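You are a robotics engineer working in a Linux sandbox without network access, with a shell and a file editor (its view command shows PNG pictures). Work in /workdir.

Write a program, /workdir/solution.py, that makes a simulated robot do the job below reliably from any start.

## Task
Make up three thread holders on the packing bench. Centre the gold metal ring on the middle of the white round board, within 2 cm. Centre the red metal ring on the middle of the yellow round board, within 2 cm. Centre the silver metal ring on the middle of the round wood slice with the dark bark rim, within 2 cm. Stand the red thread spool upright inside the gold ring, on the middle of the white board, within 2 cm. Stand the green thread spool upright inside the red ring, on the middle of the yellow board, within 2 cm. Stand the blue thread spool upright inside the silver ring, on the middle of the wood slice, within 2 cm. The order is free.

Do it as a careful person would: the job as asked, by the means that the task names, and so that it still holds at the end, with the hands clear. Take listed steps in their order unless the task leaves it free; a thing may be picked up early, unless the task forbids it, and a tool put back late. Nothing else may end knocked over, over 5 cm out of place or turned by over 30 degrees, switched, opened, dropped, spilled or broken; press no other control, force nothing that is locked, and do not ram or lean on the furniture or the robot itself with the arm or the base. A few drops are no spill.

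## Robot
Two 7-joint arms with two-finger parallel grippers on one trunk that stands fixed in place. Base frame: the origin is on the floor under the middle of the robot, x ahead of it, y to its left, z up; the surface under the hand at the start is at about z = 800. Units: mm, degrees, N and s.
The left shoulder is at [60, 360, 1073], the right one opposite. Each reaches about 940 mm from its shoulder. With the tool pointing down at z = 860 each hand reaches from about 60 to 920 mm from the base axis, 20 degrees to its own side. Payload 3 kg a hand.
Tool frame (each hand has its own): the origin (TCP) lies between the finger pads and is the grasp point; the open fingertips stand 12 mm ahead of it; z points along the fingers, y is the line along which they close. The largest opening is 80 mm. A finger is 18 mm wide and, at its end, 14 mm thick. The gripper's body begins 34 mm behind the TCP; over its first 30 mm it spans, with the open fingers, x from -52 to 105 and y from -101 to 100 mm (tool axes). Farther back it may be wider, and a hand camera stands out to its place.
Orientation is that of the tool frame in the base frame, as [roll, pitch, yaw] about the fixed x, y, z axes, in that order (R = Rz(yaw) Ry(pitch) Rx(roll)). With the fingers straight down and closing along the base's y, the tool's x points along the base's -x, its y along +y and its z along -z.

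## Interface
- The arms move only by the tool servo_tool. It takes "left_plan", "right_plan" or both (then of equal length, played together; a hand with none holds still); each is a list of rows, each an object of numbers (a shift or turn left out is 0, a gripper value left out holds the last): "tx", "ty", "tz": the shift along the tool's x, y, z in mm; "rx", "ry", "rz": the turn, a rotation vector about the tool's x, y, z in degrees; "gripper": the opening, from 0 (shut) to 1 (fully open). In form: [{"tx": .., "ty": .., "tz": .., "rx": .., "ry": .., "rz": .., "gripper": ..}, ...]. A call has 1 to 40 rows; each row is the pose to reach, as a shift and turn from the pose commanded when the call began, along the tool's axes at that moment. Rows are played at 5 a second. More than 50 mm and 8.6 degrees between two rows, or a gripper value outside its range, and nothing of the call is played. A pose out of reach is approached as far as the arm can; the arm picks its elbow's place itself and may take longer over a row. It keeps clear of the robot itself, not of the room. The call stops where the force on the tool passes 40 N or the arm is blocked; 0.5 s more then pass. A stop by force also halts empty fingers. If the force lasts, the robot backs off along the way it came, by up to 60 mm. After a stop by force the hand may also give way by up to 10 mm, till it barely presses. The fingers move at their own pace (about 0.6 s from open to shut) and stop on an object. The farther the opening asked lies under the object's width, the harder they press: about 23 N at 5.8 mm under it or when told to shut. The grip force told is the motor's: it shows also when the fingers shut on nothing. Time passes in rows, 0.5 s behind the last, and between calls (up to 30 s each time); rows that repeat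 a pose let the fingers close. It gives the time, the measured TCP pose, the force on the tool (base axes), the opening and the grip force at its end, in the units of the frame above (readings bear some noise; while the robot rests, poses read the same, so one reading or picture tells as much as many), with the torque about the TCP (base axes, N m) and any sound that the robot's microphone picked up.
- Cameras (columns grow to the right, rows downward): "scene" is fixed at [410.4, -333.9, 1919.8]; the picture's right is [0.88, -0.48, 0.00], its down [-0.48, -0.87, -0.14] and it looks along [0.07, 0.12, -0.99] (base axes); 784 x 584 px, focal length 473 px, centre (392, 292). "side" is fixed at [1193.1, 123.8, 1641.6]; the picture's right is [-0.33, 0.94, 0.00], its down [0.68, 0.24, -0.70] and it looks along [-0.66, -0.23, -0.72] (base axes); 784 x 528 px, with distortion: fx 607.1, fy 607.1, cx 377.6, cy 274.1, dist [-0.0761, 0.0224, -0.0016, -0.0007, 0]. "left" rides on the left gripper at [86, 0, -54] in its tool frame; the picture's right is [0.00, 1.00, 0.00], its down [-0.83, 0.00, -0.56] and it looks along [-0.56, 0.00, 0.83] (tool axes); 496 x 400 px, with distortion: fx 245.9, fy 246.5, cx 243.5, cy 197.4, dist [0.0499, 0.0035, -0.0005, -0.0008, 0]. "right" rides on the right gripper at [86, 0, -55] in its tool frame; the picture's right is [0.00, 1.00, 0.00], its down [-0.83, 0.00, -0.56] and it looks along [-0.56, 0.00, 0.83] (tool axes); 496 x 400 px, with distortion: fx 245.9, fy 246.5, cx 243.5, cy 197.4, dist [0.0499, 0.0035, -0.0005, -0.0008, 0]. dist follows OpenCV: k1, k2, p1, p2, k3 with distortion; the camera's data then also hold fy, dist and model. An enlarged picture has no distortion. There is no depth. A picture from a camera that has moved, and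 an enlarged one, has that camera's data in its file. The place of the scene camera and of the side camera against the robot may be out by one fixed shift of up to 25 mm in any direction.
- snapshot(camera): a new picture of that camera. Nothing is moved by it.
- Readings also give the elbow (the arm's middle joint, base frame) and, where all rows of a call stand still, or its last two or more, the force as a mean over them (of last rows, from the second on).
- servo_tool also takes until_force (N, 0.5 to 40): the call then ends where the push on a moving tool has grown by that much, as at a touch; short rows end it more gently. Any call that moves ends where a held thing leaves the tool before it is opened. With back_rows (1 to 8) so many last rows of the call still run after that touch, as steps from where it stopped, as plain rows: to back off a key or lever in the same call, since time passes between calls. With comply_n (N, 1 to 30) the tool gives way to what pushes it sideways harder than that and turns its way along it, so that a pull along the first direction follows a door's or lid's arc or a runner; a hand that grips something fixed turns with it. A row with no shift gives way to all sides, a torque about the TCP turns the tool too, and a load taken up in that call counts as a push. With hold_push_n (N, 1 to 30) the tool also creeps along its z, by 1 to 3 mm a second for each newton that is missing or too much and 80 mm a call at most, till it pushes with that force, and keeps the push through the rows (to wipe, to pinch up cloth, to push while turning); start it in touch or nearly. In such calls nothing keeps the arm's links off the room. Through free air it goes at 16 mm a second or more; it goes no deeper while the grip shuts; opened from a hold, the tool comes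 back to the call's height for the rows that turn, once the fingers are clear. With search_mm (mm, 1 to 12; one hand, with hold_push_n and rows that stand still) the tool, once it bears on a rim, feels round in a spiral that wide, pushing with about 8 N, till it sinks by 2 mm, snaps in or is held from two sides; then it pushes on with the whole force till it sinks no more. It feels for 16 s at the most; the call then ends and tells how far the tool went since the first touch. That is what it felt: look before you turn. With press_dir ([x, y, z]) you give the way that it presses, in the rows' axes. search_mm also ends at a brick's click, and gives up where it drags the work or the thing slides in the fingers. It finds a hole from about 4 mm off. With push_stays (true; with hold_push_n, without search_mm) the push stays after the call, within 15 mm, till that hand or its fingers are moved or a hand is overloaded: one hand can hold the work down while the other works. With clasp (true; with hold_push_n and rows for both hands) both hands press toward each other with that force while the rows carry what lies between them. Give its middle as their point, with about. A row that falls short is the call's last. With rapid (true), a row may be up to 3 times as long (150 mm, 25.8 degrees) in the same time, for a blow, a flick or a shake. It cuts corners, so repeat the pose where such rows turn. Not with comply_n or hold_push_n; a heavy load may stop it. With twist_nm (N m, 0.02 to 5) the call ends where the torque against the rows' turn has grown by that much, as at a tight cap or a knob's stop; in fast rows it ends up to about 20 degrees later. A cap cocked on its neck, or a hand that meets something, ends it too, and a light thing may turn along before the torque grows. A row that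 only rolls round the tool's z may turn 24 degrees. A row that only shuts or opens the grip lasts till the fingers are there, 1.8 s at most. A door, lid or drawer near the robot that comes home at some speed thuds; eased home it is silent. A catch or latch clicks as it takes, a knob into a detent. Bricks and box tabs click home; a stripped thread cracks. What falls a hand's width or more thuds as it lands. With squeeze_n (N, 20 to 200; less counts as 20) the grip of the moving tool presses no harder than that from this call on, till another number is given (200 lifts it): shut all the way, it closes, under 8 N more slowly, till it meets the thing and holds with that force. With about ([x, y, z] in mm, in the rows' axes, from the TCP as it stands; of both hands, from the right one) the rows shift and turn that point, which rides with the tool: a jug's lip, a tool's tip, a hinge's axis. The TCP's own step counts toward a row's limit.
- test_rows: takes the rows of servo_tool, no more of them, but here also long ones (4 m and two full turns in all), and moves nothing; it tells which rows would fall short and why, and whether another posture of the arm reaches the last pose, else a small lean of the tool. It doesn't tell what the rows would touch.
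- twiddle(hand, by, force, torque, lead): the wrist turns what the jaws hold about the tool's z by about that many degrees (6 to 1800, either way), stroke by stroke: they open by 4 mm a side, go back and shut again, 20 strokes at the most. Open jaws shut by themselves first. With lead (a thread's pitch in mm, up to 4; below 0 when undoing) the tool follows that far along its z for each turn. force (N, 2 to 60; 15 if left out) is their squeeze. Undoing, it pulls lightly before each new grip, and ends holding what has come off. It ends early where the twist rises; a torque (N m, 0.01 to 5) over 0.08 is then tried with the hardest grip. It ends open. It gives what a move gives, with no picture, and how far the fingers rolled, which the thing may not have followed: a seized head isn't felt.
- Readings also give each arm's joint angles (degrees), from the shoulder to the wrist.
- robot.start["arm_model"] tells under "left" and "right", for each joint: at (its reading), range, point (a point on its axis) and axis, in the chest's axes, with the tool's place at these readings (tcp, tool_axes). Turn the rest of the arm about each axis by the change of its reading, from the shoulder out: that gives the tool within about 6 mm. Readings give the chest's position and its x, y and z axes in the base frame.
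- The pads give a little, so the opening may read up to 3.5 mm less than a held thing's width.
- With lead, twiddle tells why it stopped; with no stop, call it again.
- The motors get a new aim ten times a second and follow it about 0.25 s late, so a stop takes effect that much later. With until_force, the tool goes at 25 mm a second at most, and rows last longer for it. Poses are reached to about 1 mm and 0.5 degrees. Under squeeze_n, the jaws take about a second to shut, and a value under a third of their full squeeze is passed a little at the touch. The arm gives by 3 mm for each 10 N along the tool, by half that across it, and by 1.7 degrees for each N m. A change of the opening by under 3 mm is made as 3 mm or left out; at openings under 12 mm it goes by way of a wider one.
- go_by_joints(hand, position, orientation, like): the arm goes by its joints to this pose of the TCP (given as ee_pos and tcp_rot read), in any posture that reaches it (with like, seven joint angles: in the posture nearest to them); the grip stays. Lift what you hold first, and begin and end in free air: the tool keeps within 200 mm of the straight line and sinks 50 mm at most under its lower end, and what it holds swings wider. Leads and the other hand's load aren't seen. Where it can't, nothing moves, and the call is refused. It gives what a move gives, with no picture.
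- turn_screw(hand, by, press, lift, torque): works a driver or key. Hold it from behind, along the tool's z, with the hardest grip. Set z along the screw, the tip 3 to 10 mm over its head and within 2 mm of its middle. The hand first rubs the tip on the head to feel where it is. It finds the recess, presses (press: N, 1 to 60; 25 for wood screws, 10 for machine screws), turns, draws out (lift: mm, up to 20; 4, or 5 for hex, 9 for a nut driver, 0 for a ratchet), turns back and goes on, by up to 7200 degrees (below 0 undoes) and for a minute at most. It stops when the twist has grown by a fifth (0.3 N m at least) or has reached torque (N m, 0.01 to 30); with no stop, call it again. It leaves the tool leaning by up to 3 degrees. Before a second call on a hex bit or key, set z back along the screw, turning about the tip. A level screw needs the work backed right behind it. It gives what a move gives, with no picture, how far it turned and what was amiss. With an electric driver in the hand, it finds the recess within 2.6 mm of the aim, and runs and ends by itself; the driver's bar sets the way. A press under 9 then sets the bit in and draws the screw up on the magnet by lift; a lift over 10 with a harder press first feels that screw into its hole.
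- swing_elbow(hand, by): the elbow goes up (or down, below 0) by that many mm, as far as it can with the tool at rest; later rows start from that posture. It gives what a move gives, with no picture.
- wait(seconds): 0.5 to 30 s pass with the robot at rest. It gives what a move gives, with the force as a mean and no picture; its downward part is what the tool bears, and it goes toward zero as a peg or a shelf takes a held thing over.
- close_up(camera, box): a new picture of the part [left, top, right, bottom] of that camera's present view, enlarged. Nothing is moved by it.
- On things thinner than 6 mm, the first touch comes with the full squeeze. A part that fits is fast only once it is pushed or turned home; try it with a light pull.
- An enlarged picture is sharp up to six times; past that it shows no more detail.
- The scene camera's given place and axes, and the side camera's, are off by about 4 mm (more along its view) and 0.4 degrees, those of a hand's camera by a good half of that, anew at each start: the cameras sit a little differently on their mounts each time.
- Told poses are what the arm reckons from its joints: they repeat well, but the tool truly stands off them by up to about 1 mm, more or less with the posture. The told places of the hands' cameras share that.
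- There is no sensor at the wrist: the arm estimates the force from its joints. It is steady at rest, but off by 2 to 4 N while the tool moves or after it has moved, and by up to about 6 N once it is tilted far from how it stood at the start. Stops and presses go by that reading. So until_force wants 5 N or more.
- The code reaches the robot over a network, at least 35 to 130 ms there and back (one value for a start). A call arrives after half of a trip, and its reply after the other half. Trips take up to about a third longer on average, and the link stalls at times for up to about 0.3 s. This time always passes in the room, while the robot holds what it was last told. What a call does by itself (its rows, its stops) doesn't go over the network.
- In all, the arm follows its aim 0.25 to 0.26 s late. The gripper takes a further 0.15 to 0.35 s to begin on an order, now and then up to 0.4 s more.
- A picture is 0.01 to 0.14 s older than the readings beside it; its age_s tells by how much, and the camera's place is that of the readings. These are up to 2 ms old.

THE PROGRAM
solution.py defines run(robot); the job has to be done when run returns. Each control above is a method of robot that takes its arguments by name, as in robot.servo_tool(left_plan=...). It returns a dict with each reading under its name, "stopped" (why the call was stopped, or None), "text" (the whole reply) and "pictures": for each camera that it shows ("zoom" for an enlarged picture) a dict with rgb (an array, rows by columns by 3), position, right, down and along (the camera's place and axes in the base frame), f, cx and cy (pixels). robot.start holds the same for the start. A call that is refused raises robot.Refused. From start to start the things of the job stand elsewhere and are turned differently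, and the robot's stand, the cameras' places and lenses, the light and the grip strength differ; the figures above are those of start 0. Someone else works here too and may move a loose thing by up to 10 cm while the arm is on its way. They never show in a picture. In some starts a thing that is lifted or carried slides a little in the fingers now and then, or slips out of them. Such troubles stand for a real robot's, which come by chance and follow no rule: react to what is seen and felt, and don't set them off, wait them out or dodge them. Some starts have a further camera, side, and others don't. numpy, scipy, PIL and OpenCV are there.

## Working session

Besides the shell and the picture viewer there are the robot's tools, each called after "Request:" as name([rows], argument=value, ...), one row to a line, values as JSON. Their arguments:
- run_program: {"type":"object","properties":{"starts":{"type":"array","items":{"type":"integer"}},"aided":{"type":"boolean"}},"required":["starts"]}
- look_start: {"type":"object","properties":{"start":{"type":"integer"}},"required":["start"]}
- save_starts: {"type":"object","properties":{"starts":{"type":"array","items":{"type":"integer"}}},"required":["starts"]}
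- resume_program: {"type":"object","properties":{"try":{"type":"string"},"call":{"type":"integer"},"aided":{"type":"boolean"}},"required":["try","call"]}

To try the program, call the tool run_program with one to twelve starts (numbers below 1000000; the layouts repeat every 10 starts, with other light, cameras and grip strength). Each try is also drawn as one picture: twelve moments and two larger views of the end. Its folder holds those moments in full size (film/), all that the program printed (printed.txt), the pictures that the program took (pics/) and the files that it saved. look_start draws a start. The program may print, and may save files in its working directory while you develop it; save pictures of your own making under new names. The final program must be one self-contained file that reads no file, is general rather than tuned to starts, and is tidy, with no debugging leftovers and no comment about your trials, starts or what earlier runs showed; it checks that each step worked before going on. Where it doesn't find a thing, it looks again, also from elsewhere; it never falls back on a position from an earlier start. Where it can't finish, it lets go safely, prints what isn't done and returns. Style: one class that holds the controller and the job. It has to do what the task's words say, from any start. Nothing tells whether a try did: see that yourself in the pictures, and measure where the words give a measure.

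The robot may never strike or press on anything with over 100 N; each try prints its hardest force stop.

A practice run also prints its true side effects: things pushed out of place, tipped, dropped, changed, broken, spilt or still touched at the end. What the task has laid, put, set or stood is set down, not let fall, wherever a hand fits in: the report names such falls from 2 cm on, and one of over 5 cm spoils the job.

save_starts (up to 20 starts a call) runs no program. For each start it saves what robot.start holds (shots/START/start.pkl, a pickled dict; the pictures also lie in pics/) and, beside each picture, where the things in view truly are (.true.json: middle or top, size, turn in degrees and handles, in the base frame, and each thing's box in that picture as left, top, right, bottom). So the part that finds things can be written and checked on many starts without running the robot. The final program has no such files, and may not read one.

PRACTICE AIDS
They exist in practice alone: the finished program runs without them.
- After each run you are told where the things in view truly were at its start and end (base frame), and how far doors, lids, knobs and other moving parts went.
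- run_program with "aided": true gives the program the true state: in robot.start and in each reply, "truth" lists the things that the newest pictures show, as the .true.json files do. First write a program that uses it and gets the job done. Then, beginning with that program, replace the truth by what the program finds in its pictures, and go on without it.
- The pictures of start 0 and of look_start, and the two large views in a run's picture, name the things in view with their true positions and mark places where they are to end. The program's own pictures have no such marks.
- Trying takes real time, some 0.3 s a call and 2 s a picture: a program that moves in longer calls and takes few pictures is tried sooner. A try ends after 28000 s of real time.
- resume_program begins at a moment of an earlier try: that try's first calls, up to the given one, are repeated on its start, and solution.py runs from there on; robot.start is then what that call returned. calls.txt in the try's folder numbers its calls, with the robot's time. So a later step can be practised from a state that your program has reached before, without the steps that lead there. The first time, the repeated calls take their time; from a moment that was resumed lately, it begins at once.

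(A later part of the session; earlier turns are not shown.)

```bash
cd /workdir; cat > /tmp/sum.py <<'E'
import pickle,json,glob,numpy as np
for s in range(20):
    d=pickle.load(open(f'shots/{s}/start.pkl','rb'))
    print('== ',s,list(d['pictures']),d['left_ee_pos'],d['right_ee_pos'],d['left_tcp_rot'],d['right_tcp_rot'],d['chest position'],d['chest axes'][0])
    for c in ('scene','side'):
        if c in d['pictures']:
            p=d['pictures'][c]; print('   ',c,p['position'],p['along'],p['f'],p['rgb'].shape, p.get('dist'))
    p=d['pictures']['left']; print('    left',p['f'],p['rgb'].shape,p.get('dist'))
    th={}
    for f in glob.glob(f'shots/{s}/pics/*.true.json'):
        for t in json.load(open(f))['things']:
            th[(t['name'],tuple(t['centre']))]=t
    if s<12:
      for k in sorted(th):
        print('      ',k,th[k]['size'],th[k]['foot_top_z'])
E
python3 /tmp/sum.py
```

```text
==  0 ['scene', 'right', 'left', 'side'] [619.0, 283.2, 1026.0] [485.4, -249.2, 1034.7] [-180.0, -0.1, -179.9] [180.0, 0.0, -180.0] [-0.0, 0.0, 1073.0] [1.0, 0.0004, 0.0]
    scene [ 410.4 -333.9 1919.8] [ 0.0681  0.1244 -0.9899] 473.3 (584, 784, 3) None
    side [1193.1  123.8 1641.6] [-0.6581 -0.2315 -0.7165] 607.1 (528, 784, 3) [-0.0761  0.0224 -0.0016 -0.0007  0.    ]
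    left 245.9 (400, 496, 3) [ 0.0499  0.0035 -0.0005 -0.0008  0.    ]
       ('badge back', (810.0, 360.0, 803.0)) [56.0, 56.0, 6.0] [800.0, 806.0]
       ('badge back', (810.0, 430.0, 803.0)) [56.0, 56.0, 6.0] [800.0, 806.0]
       ('badge front', (810.0, 290.0, 803.0)) [56.0, 56.0, 6.0] [800.0, 806.0]
       ('leather tag', (820.0, 100.0, 802.0)) [50.0, 100.0, 4.0] [800.0, 804.0]
       ('leather tag', (820.0, 165.0, 802.0)) [50.0, 100.0, 4.0] [800.0, 804.0]
       ('paint pot', (810.0, 510.0, 818.0)) [60.0, 58.0, 36.0] [800.0, 836.0]
       ('round board', (594.0, 6.0, 804.0)) [120.0, 120.0, 8.0] [800.0, 808.0]
       ('round board', (704.0, 153.0, 804.0)) [120.0, 120.0, 8.0] [800.0, 808.0]
       ('thread spool', (591.0, 373.0, 821.0)) [30.0, 29.0, 42.0] [800.0, 842.0]
       ('thread spool', (690.0, 390.0, 821.0)) [30.0, 29.0, 42.0] [800.0, 842.0]
       ('thread spool', (701.0, -41.0, 821.0)) [30.0, 29.0, 42.0] [800.0, 842.0]
       ('thread spool', (708.0, 31.0, 821.0)) [30.0, 29.0, 42.0] [800.0, 842.0]
       ('wire coil', (548.0, -622.0, 808.0)) [66.0, 63.0, 16.0] [800.0, 816.0]
       ('wire coil', (626.0, -199.0, 808.0)) [66.0, 63.0, 16.0] [800.0, 816.0]
       ('wire coil', (641.0, 267.0, 808.0)) [66.0, 63.0, 16.0] [800.0, 816.0]
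       ('wood slice', (594.0, -317.0, 806.0)) [90.0, 90.0, 12.0] [800.0, 812.0]
==  1 ['scene', 'right', 'left', 'side'] [531.7, 147.9, 1043.8] [584.0, -263.5, 1044.8] [-180.0, 0.0, 180.0] [-180.0, 0.0, 180.0] [-0.1, -0.0, 1073.0] [1.0, 0.0004, 0.0]
    scene [ 942.3 -156.3 1868.5] [-0.3586 -0.0081 -0.9334] 631.5 (584, 784, 3) None
    side [1237.6 -553.9 1533.8] [-0.6423  0.3494 -0.6822] 622.1 (528, 784, 3) [-0.0761  0.0224 -0.0016 -0.0007  0.    ]
    left 245.9 (400, 496, 3) [ 0.0499  0.0035 -0.0005 -0.0008  0.    ]
       ('ink pad', (810.0, -340.0, 807.0)) [100.0, 70.0, 15.0] [800.0, 815.0]
       ('leather tag', (820.0, 100.0, 802.0)) [50.0, 100.0, 4.0] [800.0, 804.0]
       ('leather tag', (820.0, 165.0, 802.0)) [50.0, 100.0, 4.0] [800.0, 804.0]
       ('round board', (618.0, 110.0, 804.0)) [120.0, 120.0, 8.0] [800.0, 808.0]
       ('round board', (695.0, -70.0, 804.0)) [120.0, 120.0, 8.0] [800.0, 808.0]
       ('rubber stamp', (810.0, -235.0, 835.0)) [54.0, 28.0, 71.0] [800.0, 871.0]
       ('rubber stamp', (895.0, -235.0, 835.0)) [54.0, 28.0, 71.0] [800.0, 871.0]
       ('thread spool', (574.0, 357.0, 821.0)) [30.0, 29.0, 42.0] [800.0, 842.0]
       ('thread spool', (690.0, 390.0, 821.0)) [30.0, 29.0, 42.0] [800.0, 842.0]
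       ('thread spool', (700.0, -351.0, 821.0)) [30.0, 29.0, 42.0] [800.0, 842.0]
       ('thread spool', (746.0, 121.0, 821.0)) [30.0, 29.0, 42.0] [800.0, 842.0]
       ('wire coil', (646.0, 252.0, 808.0)) [66.0, 63.0, 16.0] [800.0, 816.0]
       ('wire coil', (676.0, -191.0, 808.0)) [66.0, 63.0, 16.0] [800.0, 816.0]
       ('wire coil', (711.0, -568.0, 808.0)) [66.0, 63.0, 16.0] [800.0, 816.0]
       ('wood slice', (570.0, -299.0, 806.0)) [90.0, 90.0, 12.0] [800.0, 812.0]
       ('wooden plaque', (810.0, -450.0, 806.0)) [80.0, 60.0, 12.0] [800.0, 812.0]
==  2 ['scene', 'right', 'left', 'side'] [519.0, 121.2, 1113.4] [436.1, -281.4, 1062.9] [-180.0, 0.1, -179.9] [180.0, 0.0, 180.0] [0.1, -0.1, 1073.2] [1.0, 0.0004, 0.0]
    scene [ 716.7   41.2 1873.1] [-0.228  -0.0768 -0.9706] 585.6 (584, 784, 3) None
    side [1083.2  489.1 1486.2] [-0.6237 -0.4632 -0.6297] 617.0 (528, 784, 3) [-0.0761  0.0224 -0.0016 -0.0007  0.    ]
    left 245.9 (400, 496, 3) [ 0.0499  0.0035 -0.0005 -0.0008  0.    ]
       ('leather tag', (820.0, 100.0, 802.0)) [50.0, 100.0, 4.0] [800.0, 804.0]
       ('leather tag', (820.0, 165.0, 802.0)) [50.0, 100.0, 4.0] [800.0, 804.0]
       ('round board', (591.0, -34.0, 804.0)) [120.0, 120.0, 8.0] [800.0, 808.0]
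       ('round board', (678.0, 141.0, 804.0)) [120.0, 120.0, 8.0] [800.0, 808.0]
       ('rubber stamp', (810.0, -235.0, 835.0)) [54.0, 28.0, 71.0] [800.0, 871.0]
       ('thread spool', (539.0, 287.0, 821.0)) [30.0, 29.0, 42.0] [800.0, 842.0]
       ('thread spool', (543.0, -158.0, 821.0)) [30.0, 29.0, 42.0] [800.0, 842.0]
       ('thread spool', (690.0, 390.0, 821.0)) [30.0, 29.0, 42.0] [800.0, 842.0]
       ('thread spool', (730.0, -139.0, 821.0)) [30.0, 29.0, 42.0] [800.0, 842.0]
       ('wire coil', (605.0, -465.0, 808.0)) [66.0, 63.0, 16.0] [800.0, 816.0]
       ('wire coil', (605.0, 381.0, 808.0)) [66.0, 63.0, 16.0] [800.0, 816.0]
       ('wire coil', (620.0, -172.0, 808.0)) [66.0, 63.0, 16.0] [800.0, 816.0]
       ('wood slice', (646.0, -347.0, 806.0)) [90.0, 90.0, 12.0] [800.0, 812.0]
==  3 ['scene', 'right', 'left', 'side'] [632.7, 154.2, 1063.5] [486.0, -249.6, 1104.6] [-180.0, 0.0, -180.0] [180.0, 0.0, -179.9] [0.1, -0.1, 1072.9] [1.0, 0.0004, 0.0]
    scene [ 701.7  101.6 1912.7] [-0.2204 -0.2045 -0.9537] 570.9 (584, 784, 3) None
    side [  602.5 -1091.3  1930.5] [-0.068   0.6382 -0.7669] 555.8 (528, 784, 3) [-0.0761  0.0224 -0.0016 -0.0007  0.    ]
    left 245.9 (400, 496, 3) [ 0.0499  0.0035 -0.0005 -0.0008  0.    ]
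       ('badge back', (810.0, 310.0, 803.0)) [56.0, 56.0, 6.0] [800.0, 806.0]
       ('badge back', (810.0, 380.0, 803.0)) [56.0, 56.0, 6.0] [800.0, 806.0]
       ('badge front', (810.0, 240.0, 803.0)) [56.0, 56.0, 6.0] [800.0, 806.0]
       ('leather tag', (820.0, 50.0, 802.0)) [50.0, 100.0, 4.0] [800.0, 804.0]
       ('leather tag', (820.0, 115.0, 802.0)) [50.0, 100.0, 4.0] [800.0, 804.0]
       ('round board', (599.0, 62.0, 804.0)) [120.0, 120.0, 8.0] [800.0, 808.0]
       ('round board', (625.0, -100.0, 804.0)) [120.0, 120.0, 8.0] [800.0, 808.0]
       ('rubber stamp', (810.0, -285.0, 835.0)) [54.0, 28.0, 71.0] [800.0, 871.0]
       ('thread spool', (539.0, -192.0, 821.0)) [30.0, 29.0, 42.0] [800.0, 842.0]
       ('thread spool', (682.0, 232.0, 821.0)) [30.0, 29.0, 42.0] [800.0, 842.0]
       ('thread spool', (690.0, 340.0, 821.0)) [30.0, 29.0, 42.0] [800.0, 842.0]
       ('thread spool', (720.0, 138.0, 821.0)) [30.0, 29.0, 42.0] [800.0, 842.0]
       ('wire coil', (585.0, 329.0, 808.0)) [66.0, 63.0, 16.0] [800.0, 816.0]
       ('wire coil', (634.0, -643.0, 808.0)) [66.0, 63.0, 16.0] [800.0, 816.0]
       ('wire coil', (640.0, -246.0, 808.0)) [66.0, 63.0, 16.0] [800.0, 816.0]
       ('wood slice', (594.0, -368.0, 806.0)) [90.0, 90.0, 12.0] [800.0, 812.0]
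==  4 ['scene', 'right', 'left', 'side'] [670.3, 160.0, 1106.6] [521.7, -281.9, 1111.8] [180.0, -0.1, 180.0] [180.0, 0.1, 180.0] [0.0, 0.1, 1072.9] [1.0, 0.0, 0.0]
    scene [ 660.7  137.3 1987.8] [-0.1039 -0.1223 -0.987 ] 523.2 (584, 784, 3) None
    side [1359.  -367.6 1564.9] [-0.7191  0.234  -0.6543] 536.9 (528, 784, 3) [-0.0761  0.0224 -0.0016 -0.0007  0.    ]
    left 245.9 (400, 496, 3) [ 0.0499  0.0035 -0.0005 -0.0008  0.    ]
       ('badge back', (810.0, 360.0, 803.0)) [56.0, 56.0, 6.0] [800.0, 806.0]
       ('badge front', (810.0, 290.0, 803.0)) [56.0, 56.0, 6.0] [800.0, 806.0]
       ('flat kit box', (840.0, -90.0, 815.0)) [160.0, 120.0, 30.0] [800.0, 830.0]
       ('leather tag', (820.0, 100.0, 802.0)) [50.0, 100.0, 4.0] [800.0, 804.0]
       ('leather tag', (820.0, 165.0, 802.0)) [50.0, 100.0, 4.0] [800.0, 804.0]
       ('round board', (582.0, -56.0, 804.0)) [120.0, 120.0, 8.0] [800.0, 808.0]
       ('round board', (591.0, 94.0, 804.0)) [120.0, 120.0, 8.0] [800.0, 808.0]
       ('rubber stamp', (810.0, -235.0, 835.0)) [54.0, 28.0, 71.0] [800.0, 871.0]
       ('thread spool', (658.0, 341.0, 821.0)) [30.0, 29.0, 42.0] [800.0, 842.0]
       ('thread spool', (690.0, 390.0, 821.0)) [30.0, 29.0, 42.0] [800.0, 842.0]
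       ('thread spool', (708.0, -139.0, 821.0)) [30.0, 29.0, 42.0] [800.0, 842.0]
       ('thread spool', (714.0, -313.0, 821.0)) [30.0, 29.0, 42.0] [800.0, 842.0]
       ('wire coil', (641.0, 472.0, 808.0)) [66.0, 63.0, 16.0] [800.0, 816.0]
       ('wire coil', (683.0, -206.0, 808.0)) [66.0, 63.0, 16.0] [800.0, 816.0]
       ('wire coil', (702.0, -579.0, 808.0)) [66.0, 63.0, 16.0] [800.0, 816.0]
       ('wood slice', (563.0, -237.0, 806.0)) [90.0, 90.0, 12.0] [800.0, 812.0]
==  5 ['scene', 'right', 'left', 'side'] [667.1, 199.4, 1026.0] [562.8, -321.2, 1072.1] [-180.0, 0.0, 180.0] [-180.0, -0.1, -179.9] [-0.0, -0.0, 1073.0] [1.0, 0.0, 0.0]
    scene [ 843.6   37.6 1910.8] [-0.3055 -0.1206 -0.9445] 553.2 (584, 784, 3) None
    side [1575.4   25.5 1811.4] [-0.7579 -0.0929 -0.6457] 676.8 (528, 784, 3) [-0.0761  0.0224 -0.0016 -0.0007  0.    ]
    left 245.9 (400, 496, 3) [ 0.0499  0.0035 -0.0005 -0.0008  0.    ]
       ('badge back', (810.0, 410.0, 803.0)) [56.0, 56.0, 6.0] [800.0, 806.0]
       ('badge front', (810.0, 340.0, 803.0)) [56.0, 56.0, 6.0] [800.0, 806.0]
       ('flat kit box', (840.0, -40.0, 815.0)) [160.0, 120.0, 30.0] [800.0, 830.0]
       ('ink pad', (810.0, -290.0, 807.0)) [100.0, 70.0, 15.0] [800.0, 815.0]
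       ('leather tag', (820.0, 150.0, 802.0)) [50.0, 100.0, 4.0] [800.0, 804.0]
       ('leather tag', (820.0, 215.0, 802.0)) [50.0, 100.0, 4.0] [800.0, 804.0]
       ('round board', (577.0, 191.0, 804.0)) [120.0, 120.0, 8.0] [800.0, 808.0]
       ('round board', (625.0, 0.0, 804.0)) [120.0, 120.0, 8.0] [800.0, 808.0]
       ('thread spool', (690.0, 440.0, 821.0)) [30.0, 29.0, 42.0] [800.0, 842.0]
       ('thread spool', (716.0, 328.0, 821.0)) [30.0, 29.0, 42.0] [800.0, 842.0]
       ('thread spool', (726.0, 252.0, 821.0)) [30.0, 29.0, 42.0] [800.0, 842.0]
       ('thread spool', (741.0, -209.0, 821.0)) [30.0, 29.0, 42.0] [800.0, 842.0]
       ('wire coil', (534.0, -122.0, 808.0)) [66.0, 63.0, 16.0] [800.0, 816.0]
       ('wire coil', (610.0, 395.0, 808.0)) [66.0, 63.0, 16.0] [800.0, 816.0]
       ('wire coil', (627.0, -612.0, 808.0)) [66.0, 63.0, 16.0] [800.0, 816.0]
       ('wood slice', (636.0, -490.0, 806.0)) [90.0, 90.0, 12.0] [800.0, 812.0]
==  6 ['scene', 'right', 'left', 'side'] [525.4, 218.3, 1119.2] [625.3, -268.3, 1095.6] [179.9, 0.0, 180.0] [180.0, 0.0, -179.9] [0.2, 0.1, 1072.9] [1.0, 0.0004, 0.0]
    scene [ 862.1  -60.1 1891.1] [-0.3522  0.0352 -0.9353] 571.9 (584, 784, 3) None
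    side [1038.5  757.5 1920.3] [-0.4006 -0.4999 -0.7679] 660.6 (528, 784, 3) [-0.0761  0.0224 -0.0016 -0.0007  0.    ]
    left 245.9 (400, 496, 3) [ 0.0499  0.0035 -0.0005 -0.0008  0.    ]
       ('acrylic bottle', (920.0, -345.0, 849.0)) [34.0, 34.0, 98.0] [800.0, 898.0]
       ('flat kit box', (840.0, -90.0, 815.0)) [160.0, 120.0, 30.0] [800.0, 830.0]
       ('ink pad', (810.0, -340.0, 807.0)) [100.0, 70.0, 15.0] [800.0, 815.0]
       ('round board', (618.0, -8.0, 804.0)) [120.0, 120.0, 8.0] [800.0, 808.0]
       ('round board', (669.0, 190.0, 804.0)) [120.0, 120.0, 8.0] [800.0, 808.0]
       ('rubber stamp', (810.0, -235.0, 835.0)) [54.0, 28.0, 71.0] [800.0, 871.0]
       ('rubber stamp', (895.0, -235.0, 835.0)) [54.0, 28.0, 71.0] [800.0, 871.0]
       ('thread spool', (526.0, -109.0, 821.0)) [30.0, 29.0, 42.0] [800.0, 842.0]
       ('thread spool', (532.0, 156.0, 821.0)) [30.0, 29.0, 42.0] [800.0, 842.0]
       ('thread spool', (664.0, 471.0, 821.0)) [30.0, 29.0, 42.0] [800.0, 842.0]
       ('thread spool', (690.0, 390.0, 821.0)) [30.0, 29.0, 42.0] [800.0, 842.0]
       ('wire coil', (573.0, 451.0, 808.0)) [66.0, 63.0, 16.0] [800.0, 816.0]
       ('wire coil', (627.0, -490.0, 808.0)) [66.0, 63.0, 16.0] [800.0, 816.0]
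       ('wire coil', (719.0, -132.0, 808.0)) [66.0, 63.0, 16.0] [800.0, 816.0]
       ('wood slice', (611.0, -244.0, 806.0)) [90.0, 90.0, 12.0] [800.0, 812.0]
       ('wooden plaque', (810.0, -450.0, 806.0)) [80.0, 60.0, 12.0] [800.0, 812.0]
==  7 ['scene', 'right', 'left', 'side'] [565.2, 117.9, 1039.9] [578.1, -369.2, 1035.8] [180.0, 0.0, -179.9] [180.0, 0.0, -180.0] [-0.1, -0.1, 1073.0] [1.0, 0.0004, 0.0]
    scene [ 721.1 -113.1 2291.5] [-1.629e-01  1.000e-04 -9.866e-01] 794.1 (584, 784, 3) None
    side [1284.4 -481.3 1479.2] [-0.7371  0.2911 -0.6098] 587.6 (528, 784, 3) [-0.0761  0.0224 -0.0016 -0.0007  0.    ]
    left 245.9 (400, 496, 3) [ 0.0499  0.0035 -0.0005 -0.0008  0.    ]
       ('ink pad', (810.0, -340.0, 807.0)) [100.0, 70.0, 15.0] [800.0, 815.0]
       ('leather tag', (820.0, 100.0, 802.0)) [50.0, 100.0, 4.0] [800.0, 804.0]
       ('leather tag', (820.0, 165.0, 802.0)) [50.0, 100.0, 4.0] [800.0, 804.0]
       ('round board', (576.0, 136.0, 804.0)) [120.0, 120.0, 8.0] [800.0, 808.0]
       ('round board', (650.0, -73.0, 804.0)) [120.0, 120.0, 8.0] [800.0, 808.0]
       ('rubber stamp', (810.0, -235.0, 835.0)) [54.0, 28.0, 71.0] [800.0, 871.0]
       ('thread spool', (543.0, -158.0, 821.0)) [30.0, 29.0, 42.0] [800.0, 842.0]
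       ('thread spool', (690.0, 390.0, 821.0)) [30.0, 29.0, 42.0] [800.0, 842.0]
       ('thread spool', (716.0, -175.0, 821.0)) [30.0, 29.0, 42.0] [800.0, 842.0]
       ('thread spool', (716.0, 290.0, 821.0)) [30.0, 29.0, 42.0] [800.0, 842.0]
       ('wire coil', (538.0, -595.0, 808.0)) [66.0, 63.0, 16.0] [800.0, 816.0]
       ('wire coil', (568.0, 355.0, 808.0)) [66.0, 63.0, 16.0] [800.0, 816.0]
       ('wire coil', (677.0, -249.0, 808.0)) [66.0, 63.0, 16.0] [800.0, 816.0]
       ('wood slice', (692.0, -488.0, 806.0)) [90.0, 90.0, 12.0] [800.0, 812.0]
       ('wooden plaque', (810.0, -550.0, 806.0)) [80.0, 60.0, 12.0] [800.0, 812.0]
       ('wooden plaque', (810.0, -450.0, 806.0)) [80.0, 60.0, 12.0] [800.0, 812.0]
==  8 ['scene', 'right', 'left', 'side'] [549.0, 206.0, 1018.4] [537.3, -249.9, 1079.3] [-180.0, 0.0, 180.0] [180.0, -0.1, -179.9] [0.2, 0.1, 1073.0] [1.0, 0.0, 0.0]
    scene [ 768.2  -90.1 1885.6] [-0.2163 -0.0456 -0.9753] 587.4 (584, 784, 3) None
    side [1007.   399.3 1584.1] [-0.5022 -0.4336 -0.7482] 556.8 (528, 784, 3) [-0.0761  0.0224 -0.0016 -0.0007  0.    ]
    left 245.9 (400, 496, 3) [ 0.0499  0.0035 -0.0005 -0.0008  0.    ]
       ('badge back', (810.0, 310.0, 803.0)) [56.0, 56.0, 6.0] [800.0, 806.0]
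       ('badge back', (810.0, 380.0, 803.0)) [56.0, 56.0, 6.0] [800.0, 806.0]
       ('badge front', (810.0, 240.0, 803.0)) [56.0, 56.0, 6.0] [800.0, 806.0]
       ('leather tag', (820.0, 50.0, 802.0)) [50.0, 100.0, 4.0] [800.0, 804.0]
       ('leather tag', (820.0, 115.0, 802.0)) [50.0, 100.0, 4.0] [800.0, 804.0]
       ('round board', (573.0, -74.0, 804.0)) [120.0, 120.0, 8.0] [800.0, 808.0]
       ('round board', (662.0, 87.0, 804.0)) [120.0, 120.0, 8.0] [800.0, 808.0]
       ('rubber stamp', (810.0, -285.0, 835.0)) [54.0, 28.0, 71.0] [800.0, 871.0]
       ('thread spool', (690.0, 340.0, 821.0)) [30.0, 29.0, 42.0] [800.0, 842.0]
       ('thread spool', (730.0, -119.0, 821.0)) [30.0, 29.0, 42.0] [800.0, 842.0]
       ('thread spool', (731.0, 182.0, 821.0)) [30.0, 29.0, 42.0] [800.0, 842.0]
       ('thread spool', (731.0, 275.0, 821.0)) [30.0, 29.0, 42.0] [800.0, 842.0]
       ('wire coil', (524.0, 285.0, 808.0)) [66.0, 63.0, 16.0] [800.0, 816.0]
       ('wire coil', (604.0, -245.0, 808.0)) [66.0, 63.0, 16.0] [800.0, 816.0]
       ('wire coil', (687.0, -541.0, 808.0)) [66.0, 63.0, 16.0] [800.0, 816.0]
       ('wood slice', (647.0, -370.0, 806.0)) [90.0, 90.0, 12.0] [800.0, 812.0]
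==  9 ['scene', 'right', 'left', 'side'] [588.2, 220.4, 1081.2] [501.1, -170.1, 1095.3] [-180.0, 0.0, -179.9] [179.9, 0.1, 179.9] [0.1, 0.1, 1072.9] [1.0, 0.0004, 0.0]
    scene [ 665.3   10.4 1952.7] [-0.1218 -0.0062 -0.9925] 559.4 (584, 784, 3) None
    side [ 988.3  755.  1436. ] [-0.5375 -0.6322 -0.5581] 599.9 (528, 784, 3) [-0.0761  0.0224 -0.0016 -0.0007  0.    ]
    left 245.9 (400, 496, 3) [ 0.0499  0.0035 -0.0005 -0.0008  0.    ]
       ('badge back', (810.0, 410.0, 803.0)) [56.0, 56.0, 6.0] [800.0, 806.0]
       ('badge front', (810.0, 340.0, 803.0)) [56.0, 56.0, 6.0] [800.0, 806.0]
       ('ink pad', (810.0, -290.0, 807.0)) [100.0, 70.0, 15.0] [800.0, 815.0]
       ('leather tag', (820.0, 150.0, 802.0)) [50.0, 100.0, 4.0] [800.0, 804.0]
       ('leather tag', (820.0, 215.0, 802.0)) [50.0, 100.0, 4.0] [800.0, 804.0]
       ('round board', (588.0, 231.0, 804.0)) [120.0, 120.0, 8.0] [800.0, 808.0]
       ('round board', (610.0, 33.0, 804.0)) [120.0, 120.0, 8.0] [800.0, 808.0]
       ('rubber stamp', (810.0, -185.0, 835.0)) [54.0, 28.0, 71.0] [800.0, 871.0]
       ('thread spool', (690.0, 440.0, 821.0)) [30.0, 29.0, 42.0] [800.0, 842.0]
       ('thread spool', (738.0, -181.0, 821.0)) [30.0, 29.0, 42.0] [800.0, 842.0]
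       ('thread spool', (745.0, 369.0, 821.0)) [30.0, 29.0, 42.0] [800.0, 842.0]
       ('thread spool', (752.0, 135.0, 821.0)) [30.0, 29.0, 42.0] [800.0, 842.0]
       ('wire coil', (559.0, 493.0, 808.0)) [66.0, 63.0, 16.0] [800.0, 816.0]
       ('wire coil', (611.0, -481.0, 808.0)) [66.0, 63.0, 16.0] [800.0, 816.0]
       ('wire coil', (655.0, -100.0, 808.0)) [66.0, 63.0, 16.0] [800.0, 816.0]
       ('wood slice', (555.0, -225.0, 806.0)) [90.0, 90.0, 12.0] [800.0, 812.0]
==  10 ['scene', 'right', 'left', 'side'] [652.2, 244.9, 1023.2] [578.2, -346.0, 1079.4] [180.0, 0.0, -180.0] [-180.0, 0.1, 180.0] [0.2, 0.2, 1073.2] [1.0, 0.0004, 0.0]
    scene [ 697.6 -334.7 1912.9] [-0.2274  0.129  -0.9652] 624.6 (584, 784, 3) None
    side [1121.7  441.4 1494.1] [-0.6257 -0.5005 -0.5984] 612.8 (528, 784, 3) [-0.0761  0.0224 -0.0016 -0.0007  0.    ]
    left 245.9 (400, 496, 3) [ 0.0499  0.0035 -0.0005 -0.0008  0.    ]
       ('badge back', (810.0, 360.0, 803.0)) [56.0, 56.0, 6.0] [800.0, 806.0]
       ('badge back', (810.0, 430.0, 803.0)) [56.0, 56.0, 6.0] [800.0, 806.0]
       ('badge front', (810.0, 290.0, 803.0)) [56.0, 56.0, 6.0] [800.0, 806.0]
       ('ink pad', (810.0, -340.0, 807.0)) [100.0, 70.0, 15.0] [800.0, 815.0]
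       ('leather tag', (820.0, 100.0, 802.0)) [50.0, 100.0, 4.0] [800.0, 804.0]
       ('leather tag', (820.0, 165.0, 802.0)) [50.0, 100.0, 4.0] [800.0, 804.0]
       ('round board', (594.0, 6.0, 804.0)) [120.0, 120.0, 8.0] [800.0, 808.0]
       ('round board', (704.0, 153.0, 804.0)) [120.0, 120.0, 8.0] [800.0, 808.0]
       ('thread spool', (591.0, 373.0, 821.0)) [30.0, 29.0, 42.0] [800.0, 842.0]
       ('thread spool', (690.0, 390.0, 821.0)) [30.0, 29.0, 42.0] [800.0, 842.0]
       ('thread spool', (701.0, -41.0, 821.0)) [30.0, 29.0, 42.0] [800.0, 842.0]
       ('thread spool', (708.0, 31.0, 821.0)) [30.0, 29.0, 42.0] [800.0, 842.0]
       ('wire coil', (548.0, -622.0, 808.0)) [66.0, 63.0, 16.0] [800.0, 816.0]
       ('wire coil', (626.0, -199.0, 808.0)) [66.0, 63.0, 16.0] [800.0, 816.0]
       ('wire coil', (641.0, 267.0, 808.0)) [66.0, 63.0, 16.0] [800.0, 816.0]
       ('wood slice', (594.0, -317.0, 806.0)) [90.0, 90.0, 12.0] [800.0, 812.0]
==  11 ['scene', 'right', 'left', 'side'] [634.7, 155.7, 1113.8] [547.7, -358.2, 1097.6] [180.0, 0.0, -180.0] [-180.0, 0.0, 180.0] [0.1, 0.2, 1073.1] [1.0, 0.0004, 0.0]
    scene [ 843.6  -48.8 2261. ] [-0.1989 -0.0731 -0.9773] 802.3 (584, 784, 3) None
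    side [1061.5 -506.3 1716.7] [-0.4764  0.3043 -0.8249] 511.8 (528, 784, 3) [-0.0761  0.0224 -0.0016 -0.0007  0.    ]
    left 245.9 (400, 496, 3) [ 0.0499  0.0035 -0.0005 -0.0008  0.    ]
       ('badge front', (810.0, 290.0, 803.0)) [56.0, 56.0, 6.0] [800.0, 806.0]
       ('ink pad', (810.0, -340.0, 807.0)) [100.0, 70.0, 15.0] [800.0, 815.0]
       ('leather tag', (820.0, 100.0, 802.0)) [50.0, 100.0, 4.0] [800.0, 804.0]
       ('leather tag', (820.0, 165.0, 802.0)) [50.0, 100.0, 4.0] [800.0, 804.0]
       ('round board', (618.0, 110.0, 804.0)) [120.0, 120.0, 8.0] [800.0, 808.0]
       ('round board', (695.0, -70.0, 804.0)) [120.0, 120.0, 8.0] [800.0, 808.0]
       ('rubber stamp', (810.0, -235.0, 835.0)) [54.0, 28.0, 71.0] [800.0, 871.0]
       ('thread spool', (574.0, 357.0, 821.0)) [30.0, 29.0, 42.0] [800.0, 842.0]
       ('thread spool', (690.0, 390.0, 821.0)) [30.0, 29.0, 42.0] [800.0, 842.0]
       ('thread spool', (700.0, -351.0, 821.0)) [30.0, 29.0, 42.0] [800.0, 842.0]
       ('thread spool', (746.0, 121.0, 821.0)) [30.0, 29.0, 42.0] [800.0, 842.0]
       ('wire coil', (646.0, 252.0, 808.0)) [66.0, 63.0, 16.0] [800.0, 816.0]
       ('wire coil', (676.0, -191.0, 808.0)) [66.0, 63.0, 16.0] [800.0, 816.0]
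       ('wire coil', (711.0, -568.0, 808.0)) [66.0, 63.0, 16.0] [800.0, 816.0]
       ('wood slice', (570.0, -299.0, 806.0)) [90.0, 90.0, 12.0] [800.0, 812.0]
       ('wooden plaque', (810.0, -450.0, 806.0)) [80.0, 60.0, 12.0] [800.0, 812.0]
==  12 ['scene', 'right', 'left', 'side'] [631.7, 258.1, 1116.7] [507.0, -255.0, 1058.4] [179.9, 0.1, 179.9] [-180.0, 0.0, 180.0] [-0.1, 0.1, 1073.0] [1.0, 0.0004, 0.0]
    scene [ 626.6 -319.3 1847.9] [-0.1812  0.2364 -0.9546] 494.1 (584, 784, 3) None
    side [1169.3   38.1 1630.5] [-0.6723 -0.0744 -0.7365] 557.8 (528, 784, 3) [-0.0761  0.0224 -0.0016 -0.0007  0.    ]
    left 245.9 (400, 496, 3) [ 0.0499  0.0035 -0.0005 -0.0008  0.    ]
==  13 ['scene', 'right', 'left', 'side'] [405.1, 66.5, 1090.0] [552.9, -290.1, 1089.9] [180.0, 0.0, -180.0] [-180.0, 0.1, -180.0] [0.1, -0.0, 1072.9] [1.0, 0.0, 0.0]
    scene [ 762.2  -18.2 1923.6] [-0.2543 -0.1101 -0.9608] 544.6 (584, 784, 3) None
    side [1339.9 -314.7 1502.5] [-0.8068  0.1221 -0.5781] 536.8 (528, 784, 3) [-0.0761  0.0224 -0.0016 -0.0007  0.    ]
    left 245.9 (400, 496, 3) [ 0.0499  0.0035 -0.0005 -0.0008  0.    ]
==  14 ['scene', 'right', 'left', 'side'] [551.3, 181.1, 1037.4] [509.0, -305.0, 1120.3] [180.0, 0.1, -180.0] [-180.0, 0.0, -179.9] [-0.1, -0.0, 1073.1] [1.0, 0.0004, 0.0]
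    scene [ 626.5  185.6 1980.2] [-0.0783 -0.1699 -0.9823] 456.2 (584, 784, 3) None
    side [1288.1  600.6 1962.9] [-0.5251 -0.4098 -0.7459] 676.8 (528, 784, 3) [-0.0761  0.0224 -0.0016 -0.0007  0.    ]
    left 245.9 (400, 496, 3) [ 0.0499  0.0035 -0.0005 -0.0008  0.    ]
==  15 ['scene', 'right', 'left', 'side'] [509.5, 163.6, 1061.5] [544.7, -256.8, 1025.6] [180.0, 0.0, -179.9] [-180.0, 0.1, -179.9] [-0.0, 0.1, 1072.9] [1.0, 0.0004, 0.0]
    scene [ 547.6 -226.8 1966.3] [-0.007   0.1017 -0.9948] 411.7 (584, 784, 3) None
    side [ 947.2  584.9 1564.2] [-0.4733 -0.555  -0.684 ] 530.1 (528, 784, 3) [-0.0761  0.0224 -0.0016 -0.0007  0.    ]
    left 245.9 (400, 496, 3) [ 0.0499  0.0035 -0.0005 -0.0008  0.    ]
==  16 ['scene', 'right', 'left', 'side'] [460.7, 232.5, 1046.6] [590.9, -220.3, 1019.8] [-180.0, -0.1, 180.0] [-180.0, 0.0, -180.0] [-0.1, -0.0, 1072.9] [1.0, 0.0004, 0.0]
    scene [ 843.3  -45.7 1898.4] [-0.3347  0.0214 -0.9421] 569.4 (584, 784, 3) None
    side [ 884.7 -764.4 1500. ] [-0.4197  0.616  -0.6666] 475.4 (528, 784, 3) [-0.0761  0.0224 -0.0016 -0.0007  0.    ]
    left 245.9 (400, 496, 3) [ 0.0499  0.0035 -0.0005 -0.0008  0.    ]
==  17 ['scene', 'right', 'left', 'side'] [565.5, 139.1, 1053.0] [589.8, -319.8, 1127.6] [-180.0, 0.0, -180.0] [-180.0, 0.1, 180.0] [0.2, 0.0, 1072.9] [1.0, 0.0004, 0.0]
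    scene [ 875.9 -175.4 1888.8] [-0.3478  0.049  -0.9363] 575.8 (584, 784, 3) None
    side [1271.7  288.8 1997.1] [-0.5425 -0.2378 -0.8057] 676.8 (528, 784, 3) [-0.0761  0.0224 -0.0016 -0.0007  0.    ]
    left 245.9 (400, 496, 3) [ 0.0499  0.0035 -0.0005 -0.0008  0.    ]
==  18 ['scene', 'right', 'left', 'side'] [632.1, 245.3, 1049.5] [563.6, -310.2, 1105.7] [-180.0, 0.0, -180.0] [180.0, 0.0, -180.0] [0.2, 0.1, 1073.0] [1.0, 0.0, 0.0]
    scene [ 655.4 -397.7 1873. ] [-0.1005  0.2698 -0.9577] 458.0 (584, 784, 3) None
    side [1411.5 -654.8 1753.5] [-0.6507  0.3859 -0.654 ] 676.8 (528, 784, 3) [-0.0761  0.0224 -0.0016 -0.0007  0.    ]
    left 245.9 (400, 496, 3) [ 0.0499  0.0035 -0.0005 -0.0008  0.    ]
==  19 ['scene', 'right', 'left', 'side'] [520.4, 308.9, 1031.1] [569.1, -212.9, 1024.8] [-180.0, 0.0, -179.9] [-180.0, 0.0, -180.0] [-0.0, -0.1, 1073.2] [1.0, 0.0004, 0.0]
    scene [ 851.1  182.6 2261.8] [-0.2478 -0.1155 -0.9619] 795.4 (584, 784, 3) None
    side [1233.1   66.1 1673.5] [-0.6691 -0.0557 -0.7411] 538.9 (528, 784, 3) [-0.0761  0.0224 -0.0016 -0.0007  0.    ]
    left 245.9 (400, 496, 3) [ 0.0499  0.0035 -0.0005 -0.0008  0.    ]
```

```bash
cd /workdir; mkdir -p view; cat > /tmp/m.py <<'E'
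import pickle,numpy as np,cv2
for g in range(5):
    ims=[]
    for s in range(4*g,4*g+4):
        d=pickle.load(open(f'shots/{s}/start.pkl','rb'))
        im=d['pictures']['scene']['rgb'].copy()
        c=np.zeros((640,860,3),np.uint8); h,w=im.shape[:2]; c[:min(h,640),:min(w,860)]=im[:640,:860]
        cv2.putText(c,str(s),(10,30),0,1,(255,0,0),2)
        ims.append(c)
    m=np.vstack([np.hstack(ims[:2]),np.hstack(ims[2:])])
    cv2.imwrite(f'view/scene{g}.png',m[...,::-1])
E
python3 /tmp/m.py
```

```text
(no output)
```

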